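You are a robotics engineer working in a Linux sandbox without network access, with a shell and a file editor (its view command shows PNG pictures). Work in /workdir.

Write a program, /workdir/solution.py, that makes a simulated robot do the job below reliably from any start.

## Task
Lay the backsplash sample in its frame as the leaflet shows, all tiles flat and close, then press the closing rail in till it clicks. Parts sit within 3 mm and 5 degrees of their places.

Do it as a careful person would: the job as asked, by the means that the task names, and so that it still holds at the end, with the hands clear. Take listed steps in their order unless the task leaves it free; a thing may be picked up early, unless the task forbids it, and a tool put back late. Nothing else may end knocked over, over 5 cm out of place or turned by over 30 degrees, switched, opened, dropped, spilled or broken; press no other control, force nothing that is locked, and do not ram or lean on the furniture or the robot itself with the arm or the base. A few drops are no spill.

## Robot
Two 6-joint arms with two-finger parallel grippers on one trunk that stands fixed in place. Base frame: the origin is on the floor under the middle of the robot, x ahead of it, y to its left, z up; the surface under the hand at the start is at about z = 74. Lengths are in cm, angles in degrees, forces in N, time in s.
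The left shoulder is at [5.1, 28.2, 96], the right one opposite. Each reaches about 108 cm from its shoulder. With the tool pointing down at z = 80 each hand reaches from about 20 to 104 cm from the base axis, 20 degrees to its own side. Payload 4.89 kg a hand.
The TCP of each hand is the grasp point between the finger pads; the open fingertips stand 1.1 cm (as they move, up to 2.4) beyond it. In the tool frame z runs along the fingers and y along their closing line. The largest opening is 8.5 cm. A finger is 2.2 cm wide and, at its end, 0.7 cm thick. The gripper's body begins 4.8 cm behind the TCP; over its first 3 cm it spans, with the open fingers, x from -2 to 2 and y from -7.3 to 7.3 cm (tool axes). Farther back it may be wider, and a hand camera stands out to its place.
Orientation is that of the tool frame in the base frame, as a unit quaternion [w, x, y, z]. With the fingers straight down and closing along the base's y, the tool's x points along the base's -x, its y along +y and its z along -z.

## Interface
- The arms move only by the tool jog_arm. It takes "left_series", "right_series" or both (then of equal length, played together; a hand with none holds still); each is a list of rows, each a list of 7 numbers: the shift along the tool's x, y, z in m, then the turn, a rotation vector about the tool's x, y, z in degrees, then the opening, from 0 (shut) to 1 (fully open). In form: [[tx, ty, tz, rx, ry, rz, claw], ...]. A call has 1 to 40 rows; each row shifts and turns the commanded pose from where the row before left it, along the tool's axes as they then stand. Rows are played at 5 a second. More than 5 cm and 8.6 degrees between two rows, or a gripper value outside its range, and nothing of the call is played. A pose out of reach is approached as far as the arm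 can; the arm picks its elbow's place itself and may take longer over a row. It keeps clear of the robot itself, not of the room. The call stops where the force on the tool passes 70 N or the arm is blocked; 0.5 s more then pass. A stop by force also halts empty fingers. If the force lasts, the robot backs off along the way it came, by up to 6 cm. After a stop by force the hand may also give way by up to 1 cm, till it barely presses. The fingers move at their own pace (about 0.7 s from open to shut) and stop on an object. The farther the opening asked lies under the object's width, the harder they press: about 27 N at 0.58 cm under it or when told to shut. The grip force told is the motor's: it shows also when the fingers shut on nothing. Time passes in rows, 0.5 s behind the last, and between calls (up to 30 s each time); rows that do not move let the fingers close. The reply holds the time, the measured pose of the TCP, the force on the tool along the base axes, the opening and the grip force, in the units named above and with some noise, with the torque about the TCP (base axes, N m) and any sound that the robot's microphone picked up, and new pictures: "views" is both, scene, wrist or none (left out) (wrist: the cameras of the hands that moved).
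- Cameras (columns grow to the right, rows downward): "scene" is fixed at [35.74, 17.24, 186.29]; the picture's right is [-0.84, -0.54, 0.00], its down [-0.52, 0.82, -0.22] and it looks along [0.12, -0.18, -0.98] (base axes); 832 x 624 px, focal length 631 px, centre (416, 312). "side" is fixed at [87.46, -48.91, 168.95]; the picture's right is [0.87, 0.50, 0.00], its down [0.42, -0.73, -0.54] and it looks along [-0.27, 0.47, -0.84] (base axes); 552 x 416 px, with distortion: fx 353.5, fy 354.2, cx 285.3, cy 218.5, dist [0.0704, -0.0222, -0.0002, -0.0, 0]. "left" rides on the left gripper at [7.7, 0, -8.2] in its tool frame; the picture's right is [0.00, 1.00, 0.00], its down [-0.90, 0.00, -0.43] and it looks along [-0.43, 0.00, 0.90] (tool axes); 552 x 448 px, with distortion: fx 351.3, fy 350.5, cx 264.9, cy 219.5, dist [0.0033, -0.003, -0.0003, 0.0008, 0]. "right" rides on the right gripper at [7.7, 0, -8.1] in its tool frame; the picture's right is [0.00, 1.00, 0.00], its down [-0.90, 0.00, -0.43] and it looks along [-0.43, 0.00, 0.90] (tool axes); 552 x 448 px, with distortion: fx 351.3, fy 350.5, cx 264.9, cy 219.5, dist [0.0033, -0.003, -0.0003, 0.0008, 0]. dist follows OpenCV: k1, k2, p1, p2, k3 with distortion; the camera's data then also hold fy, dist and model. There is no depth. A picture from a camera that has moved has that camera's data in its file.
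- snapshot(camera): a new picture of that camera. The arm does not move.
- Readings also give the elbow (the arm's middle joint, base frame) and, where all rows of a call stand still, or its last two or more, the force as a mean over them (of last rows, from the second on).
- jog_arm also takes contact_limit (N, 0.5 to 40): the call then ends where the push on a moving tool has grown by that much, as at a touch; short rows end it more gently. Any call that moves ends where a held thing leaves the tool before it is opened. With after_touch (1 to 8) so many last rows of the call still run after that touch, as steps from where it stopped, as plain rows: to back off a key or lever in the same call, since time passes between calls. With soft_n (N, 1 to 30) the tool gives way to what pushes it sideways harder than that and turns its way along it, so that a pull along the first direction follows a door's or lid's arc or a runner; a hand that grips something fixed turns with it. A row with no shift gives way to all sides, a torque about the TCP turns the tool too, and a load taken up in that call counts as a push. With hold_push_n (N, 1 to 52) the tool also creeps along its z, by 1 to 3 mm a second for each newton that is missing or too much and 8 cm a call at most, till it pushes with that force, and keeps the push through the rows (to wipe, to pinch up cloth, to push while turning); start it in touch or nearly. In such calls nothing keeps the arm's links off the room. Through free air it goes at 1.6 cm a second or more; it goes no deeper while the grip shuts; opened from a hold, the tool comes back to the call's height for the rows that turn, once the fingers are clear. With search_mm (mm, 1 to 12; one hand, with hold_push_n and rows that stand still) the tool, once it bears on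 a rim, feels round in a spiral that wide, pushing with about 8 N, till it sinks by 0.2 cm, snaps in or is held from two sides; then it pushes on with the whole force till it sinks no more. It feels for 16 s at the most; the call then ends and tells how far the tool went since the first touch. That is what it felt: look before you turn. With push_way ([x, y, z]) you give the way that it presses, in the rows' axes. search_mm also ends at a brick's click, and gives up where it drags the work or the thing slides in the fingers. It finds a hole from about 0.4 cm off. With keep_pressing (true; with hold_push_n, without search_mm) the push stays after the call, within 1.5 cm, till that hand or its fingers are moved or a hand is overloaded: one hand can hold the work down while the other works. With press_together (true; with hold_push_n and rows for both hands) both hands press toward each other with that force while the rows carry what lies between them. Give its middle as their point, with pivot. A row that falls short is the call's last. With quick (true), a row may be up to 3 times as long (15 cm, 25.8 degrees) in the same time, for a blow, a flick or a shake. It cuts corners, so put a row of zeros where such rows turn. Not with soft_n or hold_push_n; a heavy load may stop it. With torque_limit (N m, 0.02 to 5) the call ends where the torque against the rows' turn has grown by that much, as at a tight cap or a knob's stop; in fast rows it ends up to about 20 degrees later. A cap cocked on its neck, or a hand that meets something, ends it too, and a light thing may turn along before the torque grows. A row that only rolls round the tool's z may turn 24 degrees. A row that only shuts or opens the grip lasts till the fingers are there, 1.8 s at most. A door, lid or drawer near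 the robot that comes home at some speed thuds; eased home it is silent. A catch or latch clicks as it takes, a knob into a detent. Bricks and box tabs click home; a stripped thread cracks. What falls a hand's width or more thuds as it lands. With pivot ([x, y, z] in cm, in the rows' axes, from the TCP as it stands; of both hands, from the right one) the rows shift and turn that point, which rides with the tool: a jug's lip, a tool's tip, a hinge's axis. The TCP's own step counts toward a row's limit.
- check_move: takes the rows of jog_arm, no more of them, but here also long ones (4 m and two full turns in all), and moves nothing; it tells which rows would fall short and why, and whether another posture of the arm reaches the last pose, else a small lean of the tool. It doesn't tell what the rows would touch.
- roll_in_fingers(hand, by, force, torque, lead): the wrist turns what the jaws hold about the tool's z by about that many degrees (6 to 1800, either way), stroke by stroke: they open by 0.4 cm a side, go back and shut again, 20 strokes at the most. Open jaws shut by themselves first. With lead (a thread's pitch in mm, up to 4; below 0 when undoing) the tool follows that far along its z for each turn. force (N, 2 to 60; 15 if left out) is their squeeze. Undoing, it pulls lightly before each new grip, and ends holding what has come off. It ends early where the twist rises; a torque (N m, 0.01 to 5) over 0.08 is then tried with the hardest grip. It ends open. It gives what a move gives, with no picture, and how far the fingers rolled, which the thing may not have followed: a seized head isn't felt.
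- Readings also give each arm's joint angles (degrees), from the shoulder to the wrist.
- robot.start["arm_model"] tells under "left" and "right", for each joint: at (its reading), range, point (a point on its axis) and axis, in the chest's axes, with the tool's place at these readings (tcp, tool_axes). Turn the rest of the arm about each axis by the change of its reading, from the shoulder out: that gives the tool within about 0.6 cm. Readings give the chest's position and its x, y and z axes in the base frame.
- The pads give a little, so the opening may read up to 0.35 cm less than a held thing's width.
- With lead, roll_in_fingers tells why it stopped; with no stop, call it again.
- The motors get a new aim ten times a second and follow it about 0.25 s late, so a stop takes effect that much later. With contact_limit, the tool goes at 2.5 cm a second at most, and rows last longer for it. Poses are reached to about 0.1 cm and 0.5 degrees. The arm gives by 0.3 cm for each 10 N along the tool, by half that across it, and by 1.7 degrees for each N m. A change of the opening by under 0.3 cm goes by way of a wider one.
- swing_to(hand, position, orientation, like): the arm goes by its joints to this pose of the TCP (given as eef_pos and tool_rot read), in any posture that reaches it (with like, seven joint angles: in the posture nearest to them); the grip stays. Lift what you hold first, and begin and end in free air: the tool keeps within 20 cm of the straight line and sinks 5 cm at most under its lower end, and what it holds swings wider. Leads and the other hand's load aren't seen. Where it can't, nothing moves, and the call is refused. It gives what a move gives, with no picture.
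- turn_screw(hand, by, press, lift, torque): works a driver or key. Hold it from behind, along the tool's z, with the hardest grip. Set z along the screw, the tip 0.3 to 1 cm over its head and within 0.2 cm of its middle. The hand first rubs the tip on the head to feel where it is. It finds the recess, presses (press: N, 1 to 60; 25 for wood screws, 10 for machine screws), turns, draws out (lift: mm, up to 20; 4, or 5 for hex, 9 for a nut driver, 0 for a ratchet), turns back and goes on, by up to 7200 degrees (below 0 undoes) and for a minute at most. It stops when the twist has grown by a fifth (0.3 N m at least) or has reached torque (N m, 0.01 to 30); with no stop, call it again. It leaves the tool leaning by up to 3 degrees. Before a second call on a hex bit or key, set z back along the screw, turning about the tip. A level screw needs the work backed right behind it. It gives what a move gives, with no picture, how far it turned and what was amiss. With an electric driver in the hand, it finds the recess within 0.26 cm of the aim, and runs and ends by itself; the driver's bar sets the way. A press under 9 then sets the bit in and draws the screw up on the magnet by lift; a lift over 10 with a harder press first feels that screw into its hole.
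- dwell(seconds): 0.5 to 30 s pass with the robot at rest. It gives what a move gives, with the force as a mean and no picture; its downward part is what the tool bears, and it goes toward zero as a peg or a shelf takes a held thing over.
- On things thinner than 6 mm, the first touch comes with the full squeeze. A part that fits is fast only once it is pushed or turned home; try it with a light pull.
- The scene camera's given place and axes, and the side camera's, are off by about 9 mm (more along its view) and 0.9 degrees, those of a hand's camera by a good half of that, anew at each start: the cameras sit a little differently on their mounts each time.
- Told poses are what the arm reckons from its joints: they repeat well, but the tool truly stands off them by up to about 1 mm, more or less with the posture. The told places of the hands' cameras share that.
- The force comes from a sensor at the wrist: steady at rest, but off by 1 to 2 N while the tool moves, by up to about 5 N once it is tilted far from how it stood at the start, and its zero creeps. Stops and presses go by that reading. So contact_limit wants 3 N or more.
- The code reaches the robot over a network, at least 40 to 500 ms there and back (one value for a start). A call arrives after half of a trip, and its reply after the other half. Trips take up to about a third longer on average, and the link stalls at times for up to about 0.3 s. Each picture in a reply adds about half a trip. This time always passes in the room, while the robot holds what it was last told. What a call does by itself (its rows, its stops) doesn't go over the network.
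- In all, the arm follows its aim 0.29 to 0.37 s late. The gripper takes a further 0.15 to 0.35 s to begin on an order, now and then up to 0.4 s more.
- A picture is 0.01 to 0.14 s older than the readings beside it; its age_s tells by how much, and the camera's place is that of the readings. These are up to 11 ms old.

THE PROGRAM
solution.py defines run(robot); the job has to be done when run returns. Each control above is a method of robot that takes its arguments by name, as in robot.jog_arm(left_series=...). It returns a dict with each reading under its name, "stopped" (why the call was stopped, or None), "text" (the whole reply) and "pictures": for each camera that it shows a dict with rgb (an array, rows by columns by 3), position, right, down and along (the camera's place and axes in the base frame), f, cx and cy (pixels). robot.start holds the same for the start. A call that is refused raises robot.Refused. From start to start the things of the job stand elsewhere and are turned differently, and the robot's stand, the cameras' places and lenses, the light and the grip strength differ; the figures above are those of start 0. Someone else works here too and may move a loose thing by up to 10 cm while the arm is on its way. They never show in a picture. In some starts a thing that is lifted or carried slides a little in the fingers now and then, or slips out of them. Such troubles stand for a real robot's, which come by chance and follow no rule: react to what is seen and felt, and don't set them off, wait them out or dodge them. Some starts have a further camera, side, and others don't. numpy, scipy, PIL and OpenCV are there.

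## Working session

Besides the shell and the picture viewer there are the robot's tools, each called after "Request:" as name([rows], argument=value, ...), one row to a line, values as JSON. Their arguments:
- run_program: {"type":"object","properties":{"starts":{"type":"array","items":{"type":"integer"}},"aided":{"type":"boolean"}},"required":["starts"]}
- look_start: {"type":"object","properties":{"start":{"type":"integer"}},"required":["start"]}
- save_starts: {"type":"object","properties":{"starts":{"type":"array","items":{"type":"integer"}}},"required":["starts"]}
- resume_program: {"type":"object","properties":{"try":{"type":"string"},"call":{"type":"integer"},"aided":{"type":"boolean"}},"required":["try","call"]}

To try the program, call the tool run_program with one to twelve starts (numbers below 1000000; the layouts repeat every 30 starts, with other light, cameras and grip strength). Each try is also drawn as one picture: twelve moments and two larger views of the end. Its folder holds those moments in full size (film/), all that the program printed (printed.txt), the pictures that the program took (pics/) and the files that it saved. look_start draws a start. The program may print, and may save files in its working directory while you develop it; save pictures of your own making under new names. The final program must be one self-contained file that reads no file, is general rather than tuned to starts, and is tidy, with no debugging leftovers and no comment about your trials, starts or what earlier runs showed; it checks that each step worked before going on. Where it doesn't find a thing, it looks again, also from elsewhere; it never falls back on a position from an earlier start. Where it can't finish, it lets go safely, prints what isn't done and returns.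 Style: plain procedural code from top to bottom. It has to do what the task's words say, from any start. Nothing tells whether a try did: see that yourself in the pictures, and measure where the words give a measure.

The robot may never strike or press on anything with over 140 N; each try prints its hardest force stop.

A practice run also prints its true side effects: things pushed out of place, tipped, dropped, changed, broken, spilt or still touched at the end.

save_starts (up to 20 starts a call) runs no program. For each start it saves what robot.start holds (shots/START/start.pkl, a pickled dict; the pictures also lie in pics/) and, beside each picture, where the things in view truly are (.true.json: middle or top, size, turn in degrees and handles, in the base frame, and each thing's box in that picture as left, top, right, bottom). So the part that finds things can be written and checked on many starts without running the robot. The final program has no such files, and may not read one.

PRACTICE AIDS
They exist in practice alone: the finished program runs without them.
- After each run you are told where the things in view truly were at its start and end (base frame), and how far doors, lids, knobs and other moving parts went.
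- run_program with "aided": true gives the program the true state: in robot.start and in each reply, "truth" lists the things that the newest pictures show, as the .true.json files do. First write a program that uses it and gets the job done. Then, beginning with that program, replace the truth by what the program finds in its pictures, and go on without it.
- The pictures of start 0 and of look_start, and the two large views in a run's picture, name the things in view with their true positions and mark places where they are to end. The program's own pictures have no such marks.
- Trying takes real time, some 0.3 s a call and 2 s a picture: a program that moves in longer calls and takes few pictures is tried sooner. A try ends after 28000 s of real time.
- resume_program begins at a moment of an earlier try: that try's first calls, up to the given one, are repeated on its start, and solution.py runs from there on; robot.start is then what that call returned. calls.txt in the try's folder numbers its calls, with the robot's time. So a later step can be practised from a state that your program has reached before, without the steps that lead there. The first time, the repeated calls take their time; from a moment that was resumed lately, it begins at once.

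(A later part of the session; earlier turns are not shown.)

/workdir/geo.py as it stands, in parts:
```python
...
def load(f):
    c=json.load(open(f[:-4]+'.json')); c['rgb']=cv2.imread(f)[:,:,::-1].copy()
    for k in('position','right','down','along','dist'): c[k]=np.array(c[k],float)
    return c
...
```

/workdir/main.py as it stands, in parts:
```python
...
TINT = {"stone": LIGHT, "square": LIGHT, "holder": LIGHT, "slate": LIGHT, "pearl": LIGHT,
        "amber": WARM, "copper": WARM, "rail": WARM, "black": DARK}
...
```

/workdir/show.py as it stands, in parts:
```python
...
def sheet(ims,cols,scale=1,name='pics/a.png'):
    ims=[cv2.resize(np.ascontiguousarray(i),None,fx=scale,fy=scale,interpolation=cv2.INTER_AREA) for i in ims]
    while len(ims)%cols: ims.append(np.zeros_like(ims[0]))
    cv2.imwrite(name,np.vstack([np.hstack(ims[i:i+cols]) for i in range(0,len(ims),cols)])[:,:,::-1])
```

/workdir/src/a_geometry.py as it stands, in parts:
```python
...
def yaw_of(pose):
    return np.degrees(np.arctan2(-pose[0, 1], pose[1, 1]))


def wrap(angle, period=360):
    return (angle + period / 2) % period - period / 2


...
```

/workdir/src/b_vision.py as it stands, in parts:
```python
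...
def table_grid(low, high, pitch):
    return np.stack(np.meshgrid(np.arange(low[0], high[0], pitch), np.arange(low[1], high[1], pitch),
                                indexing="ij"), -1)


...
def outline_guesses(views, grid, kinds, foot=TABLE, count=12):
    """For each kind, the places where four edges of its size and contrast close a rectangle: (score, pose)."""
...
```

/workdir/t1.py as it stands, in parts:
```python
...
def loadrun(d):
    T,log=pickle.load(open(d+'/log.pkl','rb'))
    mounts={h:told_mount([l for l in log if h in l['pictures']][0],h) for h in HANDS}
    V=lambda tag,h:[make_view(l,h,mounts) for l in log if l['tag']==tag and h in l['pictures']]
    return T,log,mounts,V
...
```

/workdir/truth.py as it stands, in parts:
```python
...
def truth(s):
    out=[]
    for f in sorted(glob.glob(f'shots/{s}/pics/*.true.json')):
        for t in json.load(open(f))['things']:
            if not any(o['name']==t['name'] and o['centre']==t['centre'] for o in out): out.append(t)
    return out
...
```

```bash
cd /workdir && cat src/b_vision.py && cat t1.py && cat truth.py show.py devlib.py exp.py
```

```text
# ---------------------------------------------------------------- pictures

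def tool_pose(reading, hand):
    w, x, y, z = reading[hand + "_tool_rot"]
    return make_pose(reading[hand + "_eef_pos"], Rotation.from_quat((x, y, z, w)).as_rotvec(degrees=True))


def told_mount(reading, hand):
    picture = reading["pictures"][hand]
    axes = Rotation.from_matrix(np.array([picture[k] for k in ("right", "down", "along")]).T)
    return np.linalg.inv(tool_pose(reading, hand)) @ make_pose(picture["position"], axes.as_rotvec(degrees=True))


def make_view(reading, hand, mounts):
    """A hand camera's picture with all that is needed to measure in it. mounts is shared and refined later."""
    picture = reading["pictures"][hand]
    log = np.log(cv2.GaussianBlur(np.asarray(picture["rgb"], np.float32), (0, 0), 0.7) + 12)
    return {"hand": hand, "mounts": mounts, "tool": tool_pose(reading, hand), "opening": reading[hand + "_width"],
            "log": log, "focal": (picture["f"], picture.get("fy", picture["f"])),
            "centre": (picture["cx"], picture["cy"]), "dist": picture.get("dist", np.zeros(5))}


def camera_of(view):
    return view["tool"] @ view["mounts"][view["hand"]]


def project(view, points, camera=None):
    camera = camera_of(view) if camera is None else camera
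    local = (points - camera[:3, 3]) @ camera[:3, :3]
    ray = np.clip(local[..., :2] / np.maximum(local[..., 2:], 0.5), -2, 2)
    a, b = ray[..., 0], ray[..., 1]
    k1, k2, p1, p2, k3 = view["dist"]
    r = a * a + b * b
    gain = 1 + r * (k1 + r * (k2 + r * k3))
    bent = np.stack([a * gain + 2 * p1 * a * b + p2 * (r + 2 * a * a),
                     b * gain + 2 * p2 * a * b + p1 * (r + 2 * b * b)], -1)
    return bent * view["focal"] + view["centre"]


def sample(image, pixels):
    pixels = np.asarray(pixels, np.float32)
    sheet = pixels.reshape(-1, pixels.shape[-2], 2)
    return cv2.remap(image, sheet, None, cv2.INTER_LINEAR).reshape(pixels.shape[:-1] + image.shape[2:])


def unhidden(view, margin=5):
    """1 where the picture shows the scene, 0 on the hand's own fingers and along the border."""
    half, tip = view["opening"] / 2, tip_depth(view["opening"])
    mask = np.zeros(view["log"].shape[:2], np.float32)
    mask[4:-4, 4:-4] = 1
    for side in (-1, 1):
        for box in ([(-1.1, half, tip - 3.8), (1.1, half + 0.7, tip)],
                    [(-0.8, half, tip - 3.5), (0.8, half + 1.4, tip - 0.7)],
                    [(-1.4, half, tip - 6.0), (1.4, half + 2.0, tip - 3.5)],
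                    [(-1.4, half, tip - 6.5), (1.4, half + 4.5, tip - 4.0)]):
            outline = project(view, apply(view["tool"], corners(np.array(box)) * (1, side, 1)))
            outline = cv2.convexHull(np.round(outline).astype(np.int32))
            cv2.fillConvexPoly(mask, outline, 0)
            cv2.polylines(mask, [outline], True, 0, 2 * margin)
    return mask


# ---------------------------------------------------------------- fitting boxes to the edges in pictures

def blocked(eye, points, boxes):
    """Which points a box hides from the eye (all in the boxes' axes)."""
    way = points - eye + 1e-9
    hits = (boxes[:, :, None] + np.array([0.02, -0.02])[:, None, None] - eye) / way
    enter, leave = hits.min(1).max(-1), hits.max(1).min(-1)
    return ((enter < leave) & (enter < 1) & (leave > 0)).any(0)


def outline_points(view, boxes, pose, others=(), margin=5, spacing=7):
    """Points on the visible outline of boxes: their place, outward normal in the picture, and edge number."""
    eye = camera_of(view)[:3, 3]
    local_eye = apply(np.linalg.inv(pose), eye)
    points, alongs, outs, numbers = [], [], [], []
    for index, box in enumerate(boxes):
        facing = np.array([local_eye < box[0], local_eye > box[1]])
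        for axis in range(3):
            a, b = (axis + 1) % 3, (axis + 2) % 3
            for i, j in ((0, 0), (0, 1), (1, 0), (1, 1)):
                if facing[i, a] == facing[j, b]:
                    continue
                ends = box.copy()
                ends[:, a], ends[:, b] = box[i, a], box[j, b]
                count = int(np.linalg.norm(np.diff(project(view, apply(pose, ends)), axis=0)) / spacing)
                share = (np.arange(1, count) / max(count, 1))[:, None]
                points += list(ends[0] + share * (ends[1] - ends[0]))
                alongs += [np.eye(3)[axis]] * len(share)
                outs += [np.eye(3)[a] * (2 * i - 1) + np.eye(3)[b] * (2 * j - 1)] * len(share)
                numbers += [12 * index + 4 * axis + 2 * i + j] * len(share)
    if not points:
        return np.zeros((0, 3)), np.zeros((0, 2)), np.zeros(0, int)
    points, numbers = np.array(points), np.array(numbers)
    world = apply(pose, points)
    pixels = project(view, world)
    along = project(view, apply(pose, points + 0.01 * np.array(alongs))) - pixels
    out = project(view, apply(pose, points + 0.01 * np.array(outs))) - pixels
    normals = along[:, ::-1] * (1, -1) / (np.linalg.norm(along, axis=1, keepdims=True) + 1e-12)
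    normals *= np.sign((normals * out).sum(1, keepdims=True))
    seen = (sample(unhidden(view, margin), pixels) > 0.99) & ~blocked(local_eye, points, boxes)
    for other_boxes, other_pose in others:
        into = np.linalg.inv(other_pose)
        seen &= ~blocked(apply(into, eye), apply(into, world), other_boxes)
    return points[seen], normals[seen], numbers[seen]


def edge_profiles(view, pixels, normals, reach, tint):
    """Edge strength from -reach to reach px along each normal, in steps of half a pixel."""
    across = np.arange(-2 * reach - 2, 2 * reach + 3) / 2
    spots = pixels[:, None] + across[:, None] * normals[:, None]
    along = normals[:, None, ::-1] * (1, -1)
    colours = np.mean([sample(view["log"], spots + k * along) for k in range(-3, 4)], 0)
    fall = (colours[:, :-4] - colours[:, 4:]) / 2
    strength = np.linalg.norm(fall, axis=2) / 1.5 if tint is None else np.maximum(fall @ tint, 0)
    return strength * sample(unhidden(view, 1), spots[:, 2:-2])


def nearest_edges(profiles, reach):
    """The offset of the best edge in each profile, and its strength (0 where there is none)."""
    offsets = np.arange(-2 * reach + 1, 2 * reach) / 2
    before, here, after = profiles[:, :-2], profiles[:, 1:-1], profiles[:, 2:]
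    peaks = here * ((here >= before) & (here > after) & (here > 0.02))
    best = np.arange(len(here)), np.argmax(peaks * np.exp(-(offsets / reach) ** 2), 1)
    bend = np.minimum(before[best] - 2 * here[best] + after[best], -1e-6)
    return offsets[best[1]] + np.clip((before[best] - after[best]) / bend / 4, -0.25, 0.25), peaks[best]


def search_pose(views, boxes, pose, steps, others=(), tint=None, margin=5):
    """Of the poses that the given steps lead to, the one whose outline lies on the most edges."""
    score = np.zeros(len(steps))
    for view in views:
        points, normals, _ = outline_points(view, boxes, pose, others, margin, spacing=10)
        if not len(points):
            continue
        pixels = project(view, apply(pose, points))
        rates = [((project(view, apply(moved(pose, 0.01 * e), points)) - pixels) * normals).sum(1) * 100
                 for e in np.eye(6)]
        offsets = steps @ np.array(rates)
        reach = int(np.abs(offsets).max()) + 2
        profiles = edge_profiles(view, pixels, normals, reach, tint)
        profiles = ndimage.gaussian_filter1d(profiles / (profiles + 0.08), 2, axis=1)
        score += profiles[np.arange(len(points)), np.round(2 * (offsets + reach)).astype(int)].sum(1)
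    return moved(pose, steps[np.argmax(score)])


def step_grid(*spans):
    """All steps on a grid; each span is (axis, limit, pitch)."""
    values = [np.zeros(1)] * 6
    for axis, limit, pitch in spans:
        values[axis] = np.arange(-round(limit / pitch), round(limit / pitch) + 1) * pitch
    return np.stack(np.meshgrid(*values), -1).reshape(-1, 6)


def solve(marks, pose, slack, step, scale):
    """The step of the pose (first six) and of the camera mount (last six) that lays points on their marks."""
    def misfit(x):
        there = moved(pose, x[:6])
        return np.concatenate([((project(view, apply(there, points), moved(camera_of(view), x[6:])) - found)
                                * normals).sum(1) for view, points, found, normals, _ in marks])

    free = np.flatnonzero(slack)
    weight = np.concatenate([mark[4] for mark in marks])
    step = step.copy()
    for _ in range(4):
        error = misfit(step)
        rates = np.array([(misfit(step + 1e-3 * np.eye(12)[k]) - error) * 1e3 for k in free])
        weighted = rates * weight / (1 + (error / scale) ** 2)
        prior = 1 / slack[free] ** 2
        step[free] -= np.linalg.solve(weighted @ rates.T + np.diag(prior), weighted @ error + prior * step[free])
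    return step, misfit(step)


def fit_pose(views, boxes, pose, slack, reaches=(5, 3, 2, 2), others=(), tint=None, margin=5):
    """Refine a pose on the pictures' edges. slack tells how far each of its six axes may be off; with six more
    values the camera's mount is refined too. Returns the pose and, for each edge, how much of it was found."""
    slack = np.r_[slack, np.zeros(12 - len(slack))]
    step, support = np.zeros(12), {}
    for reach in reaches:
        now = moved(pose, step[:6])
        marks, numbers = [], []
        for view in views:
            points, normals, number = outline_points(view, boxes, now, others, margin)
            if len(points):
                pixels = project(view, apply(now, points))
                offsets, strength = nearest_edges(edge_profiles(view, pixels, normals, reach + 1, tint), reach + 1)
                marks.append((view, points, pixels + offsets[:, None] * normals, normals, strength / (strength + 0.06)))
                numbers.append(number)
        if not marks:
            return pose, {}
        step, error = solve(marks, pose, slack, step, max(0.6, reach / 4))
        if slack[6:].any():
            mounts, hand = views[0]["mounts"], views[0]["hand"]
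            mounts[hand], step[6:] = moved(mounts[hand], step[6:]), 0
        good = (np.abs(error) < 1.3) & (np.concatenate([mark[4] for mark in marks]) > 0.3)
        numbers = np.concatenate(numbers)
        support = {k: (good[numbers == k].sum(), (numbers == k).sum()) for k in np.unique(numbers)}
    return moved(pose, step[:6]), support


def share_found(support, edges=None):
    counts = np.array([(0, 0)] + [count for edge, count in support.items() if edges is None or edge in edges])
    return counts[:, 0].sum() / max(counts[:, 1].sum(), 4)


# ---------------------------------------------------------------- finding things on the table

def table_grid(low, high, pitch):
    return np.stack(np.meshgrid(np.arange(low[0], high[0], pitch), np.arange(low[1], high[1], pitch),
                                indexing="ij"), -1)


def from_above(view, grid, z, margin=5):
    """The picture laid onto the level plane at height z, and how much each cell of it can be trusted."""
    points = np.concatenate([grid, np.full(grid.shape[:2] + (1,), z)], -1)
    pixels = project(view, points)
    ray = camera_of(view)[:3, 3] - points
    sharpness = (ray[..., 2] / (ray ** 2).sum(-1) * 46) ** 2 * (ray[..., 2] > 0.5 * np.linalg.norm(ray, axis=-1))
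    return sample(view["log"], pixels), ((sample(unhidden(view, margin), pixels) > 0.99) * sharpness).astype("f")


def frame_guesses(views, grid):
    """Likely poses of the frame: where its U of brown walls matches best, in each quarter turn."""
    pitch = grid[1, 0, 0] - grid[0, 0, 0]
    total, trust = 0, 1e-3
    for view in views:
        colours, weight = from_above(view, grid, TABLE + WALL_TOP, 25)
        total, trust = total + weight * np.clip(colours[..., 0] - colours[..., 1], -0.2, 0.35), trust + weight
    redness = total / trust
    seen = (trust > 0.01).astype("f")
    around = cv2.GaussianBlur(redness * seen, (0, 0), 3 / pitch) / (cv2.GaussianBlur(seen, (0, 0), 3 / pitch) + 1e-3)
    redness = (np.clip(redness - around, -0.12, 0.12) * seen).astype("f")
    patch = table_grid((-20, -20), (20.01, 20.01), pitch)
    patch = np.concatenate([patch, np.zeros(patch.shape[:2] + (1,))], -1)
    found = []
    for yaw in range(0, 360, 4):
        gap = np.min([distance_to(patch, flat_pose(0, 0, 0, yaw), box) for box in FRAME[1:]], 0)
        wall, beside = gap < 0.1, (gap > 0.6) & (gap < 2.5)
        match = cv2.filter2D(redness, -1, (wall / wall.sum() - beside / beside.sum()).astype("f"),
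                             borderType=cv2.BORDER_CONSTANT)
        found.append((match.max(), yaw, grid[np.unravel_index(match.argmax(), match.shape)]))
    guesses = []
    for match, yaw, place in sorted(found, key=lambda item: -item[0]):
        if all(abs(wrap(yaw - yaw_of(pose))) > 45 for pose in guesses):
            guesses.append(flat_pose(*place, TABLE, yaw))
    return guesses[:4]


def fit_frame_roughly(view, pose, others=()):
    """The frame in one picture from a camera whose mount may still be off."""
    pose = search_pose([view], FRAME, pose, step_grid((0, 2.5, 0.15), (1, 2.5, 0.15), (5, 4, 1)), others, margin=25)
    return fit_pose([view], FRAME, pose, (1, 1, 1, 0.3, 0.3, 2), (10, 7, 5, 3, 2), others, margin=25)


def calibrate(views, pose):
    """Refine a hand camera's mount from pictures of the frame taken with the hand turned different ways."""
    marks = []
    points = np.vstack([corners(box) for box in FRAME[:2]])
    for view in views:
        seen, support = fit_frame_roughly(view, pose)
        for normal in np.eye(2):
            marks.append((view, points, project(view, apply(seen, points)), np.tile(normal, (len(points), 1)),
                          np.full(len(points), share_found(support) ** 4)))
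    slack = np.array([2, 2, 0, 0, 0, 3, 0.6, 0.6, 0.6, 0.4, 0.4, 0.4])
    step, _ = solve(marks, pose, slack, np.zeros(12), 10)
    mounts, hand = views[0]["mounts"], views[0]["hand"]
    mounts[hand] = moved(mounts[hand], step[6:])
    return fit_pose(views, FRAME, moved(pose, step[:6]), slack, (8, 5, 4, 3, 2, 2), margin=8)


def edge_maps(views, grid, heights):
    """For each picture: the colour gradients at a part's foot and at its top, their trust, and the way to the eye."""
    pitch = grid[1, 0, 0] - grid[0, 0, 0]
    maps = []
    for view in views:
        (foot, weight), (top, top_weight) = (from_above(view, grid, z) for z in heights)
        weight = cv2.erode(np.minimum(weight, top_weight), np.ones((5, 5)))
        slopes = [np.stack(np.gradient(cv2.GaussianBlur(colours, (0, 0), 0.18 / pitch), pitch, axis=(0, 1)), -1)
                  for colours in (foot, top)]
        maps.append((slopes[0], slopes[1], weight, (camera_of(view)[:2, 3] - grid).astype("f")))
    return maps


def outline_guesses(views, grid, kinds, foot=TABLE, count=12):
    """For each kind, the places where four edges of its size and contrast close a rectangle: (score, pose)."""
    pitch = grid[1, 0, 0] - grid[0, 0, 0]
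    maps = edge_maps(views, grid, (foot, foot + SIZE[kinds[0]][2]))
    trust = sum(weight for _, _, weight, _ in maps) + 0.02
    tints = sorted({TINT[kind] for kind in kinds})
    maps = [[np.einsum("xyck,tc->xytk", slope, np.float32(tints)) * (weight / trust)[..., None, None]
             for slope in (low, high)] + [eye] for low, high, weight, eye in maps]
    side = int(np.hypot(*grid.shape[:2])) + 2
    best = {kind: np.zeros(grid.shape[:2] + (2,), "f") for kind in kinds}
    for yaw in range(0, 180, 3):
        turn = cv2.getRotationMatrix2D(((grid.shape[1] - 1) / 2, (grid.shape[0] - 1) / 2), -yaw, 1)
        turn[:, 2] += (side - grid.shape[1]) / 2, (side - grid.shape[0]) / 2
        falls = []
        for angle in np.radians(yaw + np.array([0, 90, 180, 270])):
            normal = np.float32([np.cos(angle), np.sin(angle)])
            slope = sum(np.where((eye @ normal > 0)[..., None, None], low, high) for low, high, eye in maps)
            fall = -(slope[..., 0] * normal[0] + slope[..., 1] * normal[1])
            falls.append(cv2.warpAffine(np.tanh(fall / 0.7), turn, (side, side)).reshape(side, side, -1))
        for kind in kinds:
            length, width = np.array(SIZE[kind][:2]) / pitch
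            sides = []
            for k, fall in enumerate(falls):
                span, away = (width, length / 2) if k % 2 == 0 else (length, width / 2)
                box = (int(span * 0.85) | 1, 1)[::1 if k % 2 == 0 else -1]
                shift = np.float32([(1, 0, away * (0, 1, 0, -1)[k]), (0, 1, away * (1, 0, -1, 0)[k])])
                line = cv2.blur(fall[..., tints.index(TINT[kind])], box)
                sides.append(cv2.warpAffine(line, shift, (side, side), flags=cv2.INTER_LINEAR | cv2.WARP_INVERSE_MAP))
            score = cv2.warpAffine(0.6 * np.mean(sides, 0) + 0.4 * np.min(sides, 0), turn, grid.shape[1::-1],
                                   flags=cv2.INTER_LINEAR | cv2.WARP_INVERSE_MAP)
            better = score > best[kind][..., 0]
            best[kind][better] = np.stack([score[better], np.full(better.sum(), yaw)], -1)
    guesses = {}
    for kind, table in best.items():
        peaks = (table[..., 0] == ndimage.maximum_filter(table[..., 0], int(2.5 / pitch))) & (table[..., 0] > 0.2)
        order = np.argsort(-table[peaks][:, 0])[:count]
        guesses[kind] = [(score, flat_pose(*place, foot, yaw))
                         for (score, yaw), place in zip(table[peaks][order], grid[peaks][order])]
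    return guesses


import pickle,sys,time,glob
from main import *
from show import sheet
import truth
np.set_printoptions(precision=2,suppress=True,linewidth=200)
def loadrun(d):
    T,log=pickle.load(open(d+'/log.pkl','rb'))
    mounts={h:told_mount([l for l in log if h in l['pictures']][0],h) for h in HANDS}
    V=lambda tag,h:[make_view(l,h,mounts) for l in log if l['tag']==tag and h in l['pictures']]
    return T,log,mounts,V
if __name__=='__main__':
  for d in sys.argv[1:]:
    T,log,mounts,V=loadrun(d); f=[t for t in T if t['name']=='sample frame'][0]; t0=time.time()
    for h in HANDS:
        m0=mounts[h].copy()
        sv=V('survey',h); G=frame_guesses(sv,table_grid((25,-55),(105,60),.5))
        cv=V('frame',h)
        sc=[share_found(fit_frame_roughly(cv[0],g)[1]) for g in G]
        p,sup=calibrate(cv,G[0])
        print(d,h,f['centre'][:2],f['yaw'],'guess',G[0][:2,3],yaw_of(G[0]).round(),np.round(sc,2),'fit',p[:2,3],yaw_of(p).round(2),'sup %.2f'%share_found(sup),step_between(m0,mounts[h]),'%.1f'%(time.time()-t0))
    pickle.dump(mounts,open(d+'/mounts.pkl','wb'))
import json,glob,pickle
def truth(s):
    out=[]
    for f in sorted(glob.glob(f'shots/{s}/pics/*.true.json')):
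        for t in json.load(open(f))['things']:
            if not any(o['name']==t['name'] and o['centre']==t['centre'] for o in out): out.append(t)
    return out
def start(s): return pickle.load(open(f'shots/{s}/start.pkl','rb'))
import pickle,cv2,numpy as np,sys
def sheet(ims,cols,scale=1,name='pics/a.png'):
    ims=[cv2.resize(np.ascontiguousarray(i),None,fx=scale,fy=scale,interpolation=cv2.INTER_AREA) for i in ims]
    while len(ims)%cols: ims.append(np.zeros_like(ims[0]))
    cv2.imwrite(name,np.vstack([np.hstack(ims[i:i+cols]) for i in range(0,len(ims),cols)])[:,:,::-1])
import numpy as np, pickle
from scipy.spatial.transform import Rotation as Rot

def rot_of(q): return Rot.from_quat([q[1],q[2],q[3],q[0]]).as_matrix()
def down(yaw, pitch=0, roll=0):
    return Rot.from_euler('z',yaw,degrees=True).as_matrix() @ Rot.from_euler('y',-pitch,degrees=True).as_matrix() @ Rot.from_euler('x',roll,degrees=True).as_matrix() @ np.diag([-1.,1,-1])
def rows_to(p0,R0,p1,R1,claw,step=4.5):
    rv=Rot.from_matrix(R0.T@R1).as_rotvec()
    n=int(max(1,np.ceil(np.linalg.norm(p1-p0)/step),np.ceil(np.degrees(np.linalg.norm(rv))/8)))
    rows=[];R=R0
    for i in range(n):
        rows.append(list(R.T@(p1-p0)/n/100)+list(np.degrees(rv)/n)+[claw])
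        R=R@Rot.from_rotvec(rv/n).as_matrix()
    return [[float(v) for v in r] for r in rows]
S={'log':[]}
def go(robot,hand,p,R,claw=1,shot=False,step=4.5,still=2,tag='',**kw):
    st=S.setdefault('st',robot.start)
    rows=rows_to(np.array(st[hand+'_eef_pos']),rot_of(st[hand+'_tool_rot']),np.array(p,float),R,claw,step)
    st=robot.jog_arm(**{hand+'_series':rows+[[0,0,0,0,0,0,claw]]*still},views='wrist' if shot else 'none',**kw)
    S['st']=st; st['tag']=tag; st['goal']=(p,R); S['log'].append(st)
    print(len(S['log'])-1,tag,st['t'],'goal',np.round(p,2),'at',st[hand+'_eef_pos'],st[hand+'_tool_rot'],'F',st[hand+'_wrist_force'],st.get(hand+'_mean force'),'w',st[hand+'_width'],st[hand+'_grip_force'],'stop',st['stopped'],[ (k,v) for k,v in st.items() if 'sound' in k or 'heard' in k])
    return st
def dump(): pickle.dump(S['log'],open('log.pkl','wb'))
def run(robot):
    T=[]
    def note(st):
        for t in st.get('truth',[]):
            if not any(o['name']==t['name'] and np.hypot(*(np.array(o['centre'])-t['centre'])[:2])<1 for o in T): T.append(t)
    aim={h:(np.array(robot.start[h+'_eef_pos']),rot_of(robot.start[h+'_tool_rot'])) for h in('left','right')}
    log=[]
    def mv(goals,claw=1,shot=True,tag=''):
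        rows={h:rows_to(*aim[h],np.array(p,float),R,claw) for h,(p,R) in goals.items()}
        n=max(map(len,rows.values()))+1
        st=robot.jog_arm(**{h+'_series':r+[[0,0,0,0,0,0,claw]]*(n-len(r)) for h,r in rows.items()},views='wrist' if shot else 'none')
        for h,(p,R) in goals.items():
            aim[h]=(np.array(p,float),R)
            if np.linalg.norm(aim[h][0]-st[h+'_eef_pos'])>.3:
                print('short',tag,h,p,st[h+'_eef_pos'],st['stopped']); aim[h]=(np.array(st[h+'_eef_pos']),rot_of(st[h+'_tool_rot']))
        note(st); st['tag']=tag; log.append(st)
    note(robot.start)
    try:
        mv({h:(np.r_[aim[h][0][:2],112],aim[h][1]) for h in aim},shot=False)
        for r,l in [((86,-20),(86,26)),((68,-36),(68,42)),((48,-18),(48,22))]:
            mv({'right':((*r,112),down(0,-12)),'left':((*l,112),down(0,-12))},tag='survey')
        f=[t for t in T if t['name']=='sample frame'][0]; c=np.array(f['centre'][:2])
        for h,s in(('left',1),('right',-1)):
            o='left' if h=='right' else 'right'
            mv({o:((40,-s*45,110),down(0))},shot=False)
            for yaw,z,back in [(0,100,4),(90*s,90,1),(0,90,6),(-90*s,90,1)]:
                d=np.array([np.cos(np.radians(yaw)),np.sin(np.radians(yaw))])
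                mv({h:((*(c-back*d),z),down(yaw))},tag='frame')
            mv({h:((*c,101),down(0))},shot=False)
            things=[t for t in T if (t['centre'][1]>c[1])==(h=='left') and ('strip' in t['name'] or 'stone' in t['name'] or t['name']=='closing rail')]
            things=[t for t in things if t['centre'][0]<c[0]+14 and t['centre'][1]>c[1]-36]
            things.sort(key=lambda t:-abs(t['centre'][1]))
            if h=='left': things=things[:2]
            else: things=[t for t in things if 'stone' not in t['name']][:5]
            for t in things:
                yaw=(t['yaw']+90)%180-90; p=np.array(t['centre'][:2]); claw=(t['size'][1]+2.5)/8.5
                mv({h:((*p,88),down(yaw))},claw,tag=t['name']); log[-1]['thing']=t
            mv({h:((*aim[h][0][:2],105),down(0))},shot=False)
    finally:
        pickle.dump((T,log),open('log.pkl','wb'))
```

View /workdir/start0/pics/000_scene.png

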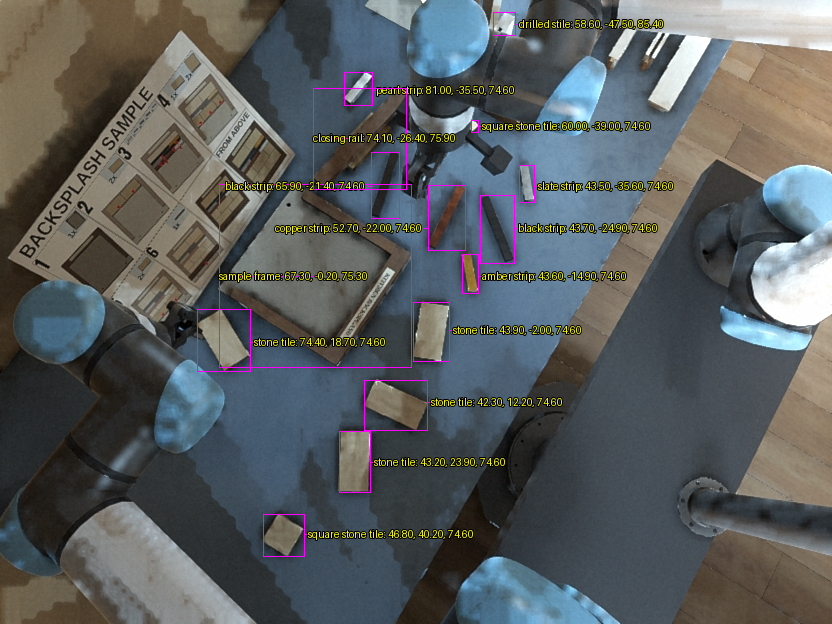

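```bash
cd /workdir && python -c "
import truth
for t in truth.truth(0): print(t)
"; ls runs runs/007_start0 runs/007_start0/pics | head -80
```

```text
{'name': 'sample frame', 'centre': [67.3, -0.2, 75.3], 'size': [24.0, 25.8, 2.7], 'yaw': 89.0, 'tilt': 0, 'foot_top_z': [74.0, 76.7], 'box': [-22, -14, 155, 249]}
{'name': 'stone tile', 'centre': [42.3, 12.2, 74.6], 'size': [10.0, 5.0, 1.2], 'yaw': -173.0, 'tilt': 0, 'foot_top_z': [74.0, 75.2]}
{'name': 'stone tile', 'centre': [43.2, 23.9, 74.6], 'size': [10.0, 5.0, 1.2], 'yaw': -59.0, 'tilt': 0, 'foot_top_z': [74.0, 75.2]}
{'name': 'black strip', 'centre': [43.7, -24.9, 74.6], 'size': [13.0, 1.6, 1.2], 'yaw': 141.0, 'tilt': 0, 'foot_top_z': [74.0, 75.2]}
{'name': 'amber strip', 'centre': [43.6, -14.9, 74.6], 'size': [7.0, 1.6, 1.2], 'yaw': 131.0, 'tilt': 0, 'foot_top_z': [74.0, 75.2]}
{'name': 'slate strip', 'centre': [43.5, -35.6, 74.6], 'size': [7.0, 1.6, 1.2], 'yaw': 129.0, 'tilt': 0, 'foot_top_z': [74.0, 75.2]}
{'name': 'black strip', 'centre': [65.9, -21.4, 74.6], 'size': [13.0, 1.6, 1.2], 'yaw': -74.0, 'tilt': 0, 'foot_top_z': [74.0, 75.2]}
{'name': 'copper strip', 'centre': [52.7, -22.0, 74.6], 'size': [13.0, 1.6, 1.2], 'yaw': 96.0, 'tilt': 0, 'foot_top_z': [74.0, 75.2]}
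{'name': 'pearl strip', 'centre': [81.0, -35.5, 74.6], 'size': [7.0, 1.6, 1.2], 'yaw': 86.0, 'tilt': 0, 'foot_top_z': [74.0, 75.2]}
{'name': 'square stone tile', 'centre': [46.8, 40.2, 74.6], 'size': [5.0, 5.0, 1.2], 'yaw': -178.0, 'tilt': 0, 'foot_top_z': [74.0, 75.2]}
{'name': 'stone tile', 'centre': [43.9, -2.0, 74.6], 'size': [10.0, 5.0, 1.2], 'yaw': -67.0, 'tilt': 0, 'foot_top_z': [74.0, 75.2]}
{'name': 'square stone tile', 'centre': [60.0, -39.0, 74.6], 'size': [5.0, 5.0, 1.2], 'yaw': 168.0, 'tilt': 0, 'foot_top_z': [74.0, 75.2]}
{'name': 'stone tile', 'centre': [74.4, 18.7, 74.6], 'size': [10.0, 5.0, 1.2], 'yaw': -25.0, 'tilt': 0, 'foot_top_z': [74.0, 75.2], 'box': [176, 143, 255, 245]}
{'name': 'stone tile', 'centre': [83.5, 33.4, 74.6], 'size': [10.0, 5.0, 1.2], 'yaw': -11.0, 'tilt': 0, 'foot_top_z': [74.0, 75.2], 'box': [314, 227, 382, 309]}
{'name': 'closing rail', 'centre': [74.1, -26.4, 75.9], 'size': [24.0, 2.8, 2.5], 'yaw': -99.0, 'tilt': 0, 'foot_top_z': [74.7, 77.2]}
{'name': 'drilled stile', 'centre': [58.6, -47.5, 85.4], 'size': [3.8, 21.2, 1.9], 'yaw': -90.0, 'tilt': 90, 'foot_top_z': [74.8, 96.0]}
runs:
003_start24
004_start22
005_start22
006_start22
007_start0
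007_start1
007_start13
007_start24
007_start28
007_start4

runs/007_start0:
calls.txt
film
film.png
log.pkl
mounts.pkl
pics
printed.txt
solution.py

runs/007_start0/pics:
000_left.json
000_left.png
000_right.json
000_right.png
000_scene.json
000_scene.png
000_side.json
000_side.png
002_left.json
002_left.png
002_right.json
002_right.png
003_left.json
003_left.png
003_right.json
003_right.png
005_left.json
005_left.png
005_right.json
005_right.png
007_left.json
007_left.png
009_left.json
009_left.png
010_left.json
010_left.png
012_left.json
012_left.png
015_left.json
015_left.png
016_left.json
016_left.png
020_right.json
020_right.png
022_right.json
022_right.png
023_right.json
023_right.png
025_right.json
025_right.png
028_right.json
028_right.png
029_right.json
029_right.png
031_right.json
031_right.png
032_right.json
032_right.png
034_right.json
034_right.png
```

```bash
cd /workdir && cat > t2.py <<'EOF'
from t1 import *
def kind_of(n):
    return {'stone tile':'stone','square stone tile':'square','closing rail':'rail'}.get(n,n.split()[0])
if __name__=='__main__':
  for d in sys.argv[1:]:
    T,log,mounts,V=loadrun(d); mounts.update(pickle.load(open(d+'/mounts.pkl','rb')))
    views=V('survey','left')+V('survey','right'); t0=time.time()
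    grid=table_grid((26,-56),(106,58),.25)
    G=outline_guesses(views,grid,['stone','square','black','copper','amber','slate'])
    print(d,time.time()-t0)
    for k,gs in G.items():
        out=[]
        for s,p in gs[:9]:
            near=[t for t in T if np.hypot(*(np.array(t['centre'][:2])-p[:2,3]))<1.2]
            out.append('%.2f:%s'%(s,kind_of(near[0]['name'])+'(%.1f,%.0f)'%(np.hypot(*(np.array(near[0]['centre'][:2])-p[:2,3])),wrap(yaw_of(p)-near[0]['yaw'],90 if k=='square' else 180)) if near else '(%.0f,%.0f)'%tuple(p[:2,3])))
        print('  ',k,' '.join(out))
EOF
python t2.py runs/007_start{0,1,13,24,28}
```

```text
runs/007_start0 8.896196126937866
   stone 0.92:stone(0.3,-1) 0.89:stone(0.3,-1) 0.88:stone(0.1,-1) 0.84:stone(0.3,1) 0.82:stone(0.1,1) 0.44:(60,-42) 0.36:(89,-15) 0.35:(86,-12) 0.31:(53,-49)
   square 0.92:square(0.0,0) 0.86:square(0.3,1) 0.45:(81,34) 0.45:(44,22) 0.42:(45,-4) 0.42:(45,12) 0.42:(76,18) 0.41:(72,20) 0.41:(42,26)
   black 0.62:black(0.2,-1) 0.45:(91,-9) 0.41:(90,-16) 0.39:drilled(0.4,-27) 0.37:black(0.4,3) 0.35:(80,17) 0.35:(54,-22) 0.34:(76,21) 0.34:(81,10)
   copper 0.78:copper(0.0,0) 0.31:(48,-18) 0.29:(46,-17) 0.29:(42,-13) 0.27:(44,-8) 0.22:(76,-20) 0.21:(46,-22) 0.21:black(0.1,-1) 0.21:(60,-45)
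   amber 0.88:amber(0.2,1) 0.39:(53,-25) 0.38:(52,-19) 0.37:pearl(0.0,1) 0.34:slate(0.1,-3) 0.32:copper(0.8,15) 0.25:(76,-20) 0.22:(44,-19) 0.22:(51,-28)
   slate 0.91:amber(0.2,1) 0.88:pearl(0.2,1) 0.60:slate(0.1,0) 0.43:(53,-24) 0.43:(94,-14) 0.42:(88,-17) 0.40:(86,24) 0.39:(94,-16) 0.39:(88,-5)
runs/007_start1 8.004360675811768
   stone 0.93:stone(0.1,0) 0.90:stone(0.1,0) 0.84:stone(0.1,-1) 0.83:stone(0.1,0) 0.80:stone(0.3,-3) 0.54:(86,-21) 0.37:(86,-10) 0.36:(85,-18) 0.32:(88,-10)
   square 0.84:square(0.3,-1) 0.82:square(0.1,-1) 0.45:(52,29) 0.43:(38,5) 0.42:(77,22) 0.42:(34,25) 0.42:(76,17) 0.41:(54,34) 0.41:(64,19)
   black 0.57:(38,-9) 0.50:black(0.2,1) 0.43:black(0.4,5) 0.40:(89,-19) 0.35:(68,16) 0.34:(82,-10) 0.33:(76,-17) 0.32:(86,-16) 0.32:(39,-4)
   copper 0.71:copper(0.2,-1) 0.29:(60,-34) 0.29:(64,-31) 0.23:(56,-50) 0.22:black(0.2,1) 0.22:(56,-34) 0.22:(60,-50) 0.21:(76,-32) 0.21:(65,-28)
   amber 0.89:amber(0.2,2) 0.43:pearl(0.2,0) 0.36:slate(0.1,0) 0.36:(36,-11) 0.36:(38,-5) 0.31:copper(0.7,-13) 0.23:(63,-50) 0.22:(52,-50) 0.21:square(0.1,44)
   slate 0.91:pearl(0.2,0) 0.91:amber(0.2,2) 0.69:slate(0.1,0) 0.45:(86,-14) 0.42:(84,-12) 0.41:(49,-36) 0.39:(86,-26) 0.39:(84,-6) 0.38:(93,-23)
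runs/007_start13 8.140228986740112
   stone 0.90:stone(0.2,-1) 0.90:stone(0.1,-2) 0.88:stone(0.1,-1) 0.86:stone(0.2,0) 0.84:stone(0.0,-1) 0.40:(93,-16) 0.40:(92,-24) 0.39:(93,-21) 0.33:(94,-27)
   square 0.92:square(0.1,-1) 0.80:square(0.3,-2) 0.43:(48,34) 0.43:(78,19) 0.43:(54,24) 0.43:(48,2) 0.43:(69,17) 0.42:(50,22) 0.42:(66,21)
   black 0.46:black(0.2,-2) 0.40:(92,-10) 0.37:(96,-22) 0.36:black(0.2,5) 0.35:(72,19) 0.34:(94,-18) 0.33:(74,-40) 0.31:(69,-42) 0.30:(54,28)
   copper 0.81:copper(0.1,0) 0.48:(68,-37) 0.37:(67,-44) 0.31:black(0.1,1) 0.24:black(0.1,-1) 0.23:(69,-46) 0.23:(66,-46) 0.23:(61,-50) 0.23:(64,-20)
   amber 0.90:amber(0.1,1) 0.41:(66,-25) 0.41:pearl(0.3,0) 0.39:(69,-30) 0.34:copper(0.2,12) 0.31:slate(0.1,-2) 0.29:(69,-35) 0.25:(69,-42) 0.25:(68,-50)
   slate 0.92:amber(0.1,1) 0.82:pearl(0.2,0) 0.67:slate(0.3,-2) 0.45:(92,-28) 0.45:(92,-17) 0.43:(89,-8) 0.40:(90,-15) 0.40:(89,-26) 0.38:(98,-22)
runs/007_start24 9.583237648010254
   stone 0.92:stone(0.1,0) 0.87:stone(0.1,-1) 0.77:stone(0.1,-2) 0.67:stone(0.3,-1) 0.53:(86,-21) 0.40:(58,-38) 0.38:(86,-10) 0.36:(54,-37) 0.34:(88,-23)
   square 0.87:square(0.1,1) 0.85:square(0.2,2) 0.44:(68,41) 0.43:(53,32) 0.43:(64,43) 0.42:(64,6) 0.40:(51,27) 0.39:stone(0.1,-4) 0.39:(70,15)
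   black 0.48:black(0.2,5) 0.45:(88,-18) 0.37:(67,6) 0.36:(88,-10) 0.33:(104,-20) 0.33:(56,-49) 0.31:black(0.1,6) 0.31:(60,7) 0.30:(33,0)
   copper 0.68:copper(0.2,1) 0.26:(70,-5) 0.25:(76,-8) 0.21:(50,-36) 0.21:(43,27) 0.20:(78,-22)
   amber 0.88:amber(0.2,1) 0.46:pearl(0.2,-1) 0.39:(39,-32) 0.38:slate(0.2,-1) 0.36:(45,-33) 0.31:copper(0.2,16) 0.23:(77,-26) 0.23:(72,-2) 0.21:(58,5)
   slate 0.87:amber(0.2,4) 0.79:pearl(0.2,-4) 0.67:slate(0.2,2) 0.43:(92,-23) 0.42:(45,24) 0.42:(39,-32) 0.40:(44,-33) 0.40:(84,-12) 0.39:(86,-25)
runs/007_start28 9.96560287475586
   stone 0.89:stone(0.5,-1) 0.88:stone(0.3,0) 0.86:stone(0.1,0) 0.86:stone(0.2,0) 0.85:stone(0.3,0) 0.46:rail(0.2,0) 0.46:(91,-12) 0.34:(93,-15) 0.30:(93,22)
   square 0.89:square(0.1,0) 0.86:square(0.3,-1) 0.43:(57,47) 0.42:(72,24) 0.42:(85,37) 0.42:(83,-20) 0.41:(83,-26) 0.41:(49,31) 0.40:(51,35)
   black 0.54:black(0.4,0) 0.51:(95,-10) 0.47:black(0.2,2) 0.41:(96,-16) 0.36:(48,-20) 0.31:(96,-6) 0.31:(94,-12) 0.30:(82,-17) 0.30:(81,-9)
   copper 0.78:copper(0.2,0) 0.49:(66,-32) 0.32:(62,-26) 0.31:(87,-28) 0.27:(60,-32) 0.27:(55,-46) 0.24:(60,-12) 0.23:(58,-12) 0.23:(68,-23)
   amber 0.87:amber(0.2,2) 0.43:pearl(0.1,0) 0.38:(60,-16) 0.36:(62,-22) 0.33:slate(0.2,-2) 0.33:copper(0.2,15) 0.28:(68,-33) 0.24:(58,-52) 0.23:(55,-50)
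   slate 0.89:amber(0.2,-1) 0.89:pearl(0.1,0) 0.65:slate(0.2,-5) 0.47:(92,-17) 0.45:(58,-52) 0.42:(98,-16) 0.41:(92,-6) 0.40:(98,-15) 0.39:(89,-14)
```

```bash
cd /workdir
cat > t3.py <<'EOF'
from t2 import *
ims=[]
for d in sys.argv[1:]:
    T,log,mounts,V=loadrun(d); mounts.update(pickle.load(open(d+'/mounts.pkl','rb')))
    ims+=[l['pictures']['right']['rgb'] for l in log if l['tag']=='survey' and 'right' in l['pictures']]
sheet(ims,3)
EOF
python t3.py runs/007_start{13,24}
```

```text
(no output)
```

View /workdir/pics/a.png

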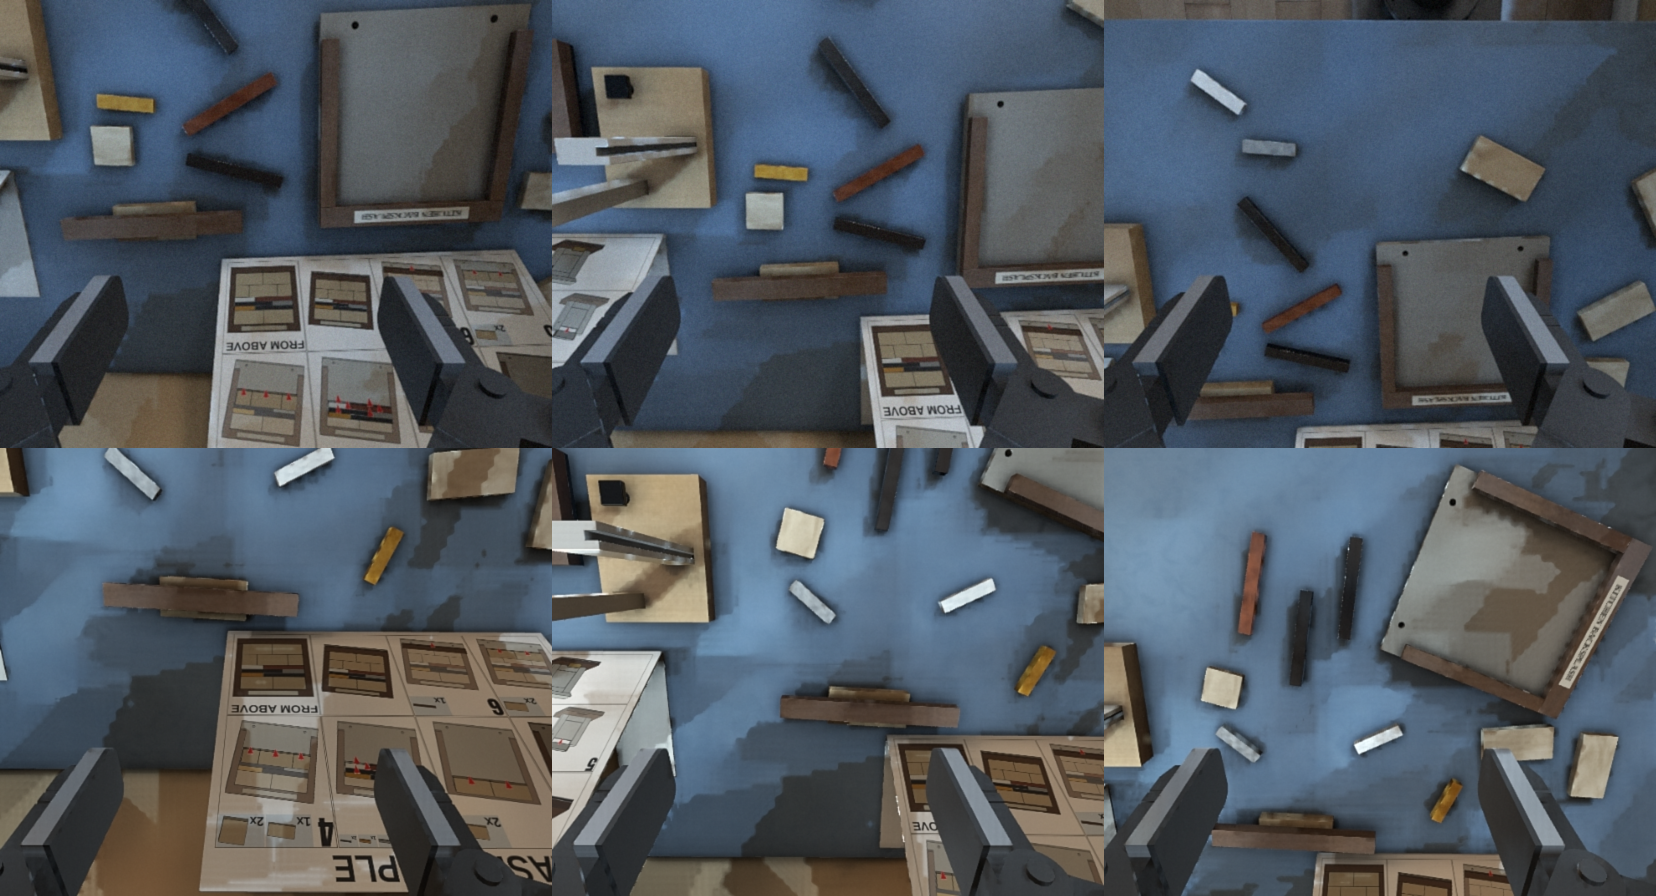

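```bash
cd /workdir && cat > t3.py <<'EOF'
from t2 import *
import main
for d in sys.argv[1:]:
    T,log,mounts,V=loadrun(d); mounts.update(pickle.load(open(d+'/mounts.pkl','rb')))
    views=V('survey','right')
    grid=table_grid((26,-56),(106,10),.25)
    for tint in [(0,0,-1),(0,-1,0),(-.3,-.3,-.3)]:
        main.TINT['black']=tint
        G=outline_guesses(views,grid,['black'])
        out=[]
        for s,p in G['black'][:7]:
            near=[t for t in T if np.hypot(*(np.array(t['centre'][:2])-p[:2,3]))<1.2]
            out.append('%.2f:%s'%(s,kind_of(near[0]['name'])+'(%.1f,%.0f)'%(np.hypot(*(np.array(near[0]['centre'][:2])-p[:2,3])),wrap(yaw_of(p)-near[0]['yaw'],180)) if near else '(%.0f,%.0f)'%tuple(p[:2,3])))
        print(d[-8:],tint,' '.join(out))
EOF
python t3.py runs/007_start{0,1,13,24,28}
```

```text
7_start0 (0, 0, -1) 0.79:black(0.2,-1) 0.61:copper(0.3,0) 0.54:black(0.2,3) 0.52:(91,-9) 0.45:(90,-16) 0.43:(86,-12) 0.41:(65,-16)
7_start0 (0, -1, 0) 0.73:black(0.2,-1) 0.55:(91,-9) 0.47:black(0.2,3) 0.44:(90,-16) 0.39:(86,-12) 0.38:(89,-6) 0.38:drilled(0.4,-27)
7_start0 (-0.3, -0.3, -0.3) 0.68:black(0.2,-1) 0.50:(91,-9) 0.43:black(0.2,3) 0.41:(90,-16) 0.36:(86,-12) 0.35:(89,-6) 0.35:drilled(0.4,-27)
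7_start1 (0, 0, -1) 0.77:black(0.3,1) 0.60:black(0.4,2) 0.50:copper(0.4,2) 0.44:(62,6) 0.39:(88,-15) 0.37:(89,-19) 0.37:(90,-10)
7_start1 (0, -1, 0) 0.67:black(0.2,1) 0.59:(38,-9) 0.54:black(0.4,2) 0.41:(62,6) 0.41:(89,-19) 0.38:(88,-15) 0.35:(88,-10)
7_start1 (-0.3, -0.3, -0.3) 0.62:black(0.2,1) 0.55:(38,-9) 0.49:black(0.4,2) 0.39:(62,6) 0.37:(89,-19) 0.34:(88,-15) 0.32:(69,7)
_start13 (0, 0, -1) 0.77:black(0.2,1) 0.70:copper(0.2,0) 0.59:black(0.3,-1) 0.41:(96,-22) 0.40:(94,-18) 0.37:(68,-43) 0.33:(70,-34)
_start13 (0, -1, 0) 0.66:black(0.1,-2) 0.48:black(0.3,-1) 0.41:(96,-22) 0.40:(94,-18) 0.32:(69,-44) 0.31:copper(0.3,3) 0.30:(96,-24)
_start13 (-0.3, -0.3, -0.3) 0.60:black(0.1,-2) 0.44:black(0.2,5) 0.37:(94,-18) 0.37:(96,-22) 0.29:(69,-44) 0.28:(80,1) 0.27:(91,-10)
_start24 (0, 0, -1) 0.69:black(0.0,2) 0.61:black(0.1,3) 0.46:(88,-18) 0.44:(56,-50) 0.40:copper(0.1,1) 0.38:(88,-10) 0.38:(33,1)
_start24 (0, -1, 0) 0.61:black(0.0,2) 0.49:black(0.1,3) 0.48:(88,-18) 0.40:(56,-49) 0.39:(88,-10) 0.35:(33,1) 0.33:(104,-20)
_start24 (-0.3, -0.3, -0.3) 0.56:black(0.0,2) 0.45:black(0.1,3) 0.43:(88,-18) 0.36:(56,-49) 0.35:(88,-10) 0.33:(33,1) 0.31:(104,-20)
_start28 (0, 0, -1) 0.71:black(0.2,0) 0.68:copper(0.3,0) 0.66:black(0.2,2) 0.54:(95,-10) 0.40:(48,-13) 0.38:(96,-16) 0.38:(49,-20)
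_start28 (0, -1, 0) 0.67:black(0.2,0) 0.61:black(0.2,2) 0.55:(95,-10) 0.39:(96,-16) 0.38:(48,-20) 0.37:(96,-6) 0.36:(48,-13)
_start28 (-0.3, -0.3, -0.3) 0.62:black(0.2,0) 0.56:black(0.2,2) 0.52:(95,-10) 0.36:(96,-16) 0.34:(48,-20) 0.34:(96,-6) 0.33:(48,-13)
```

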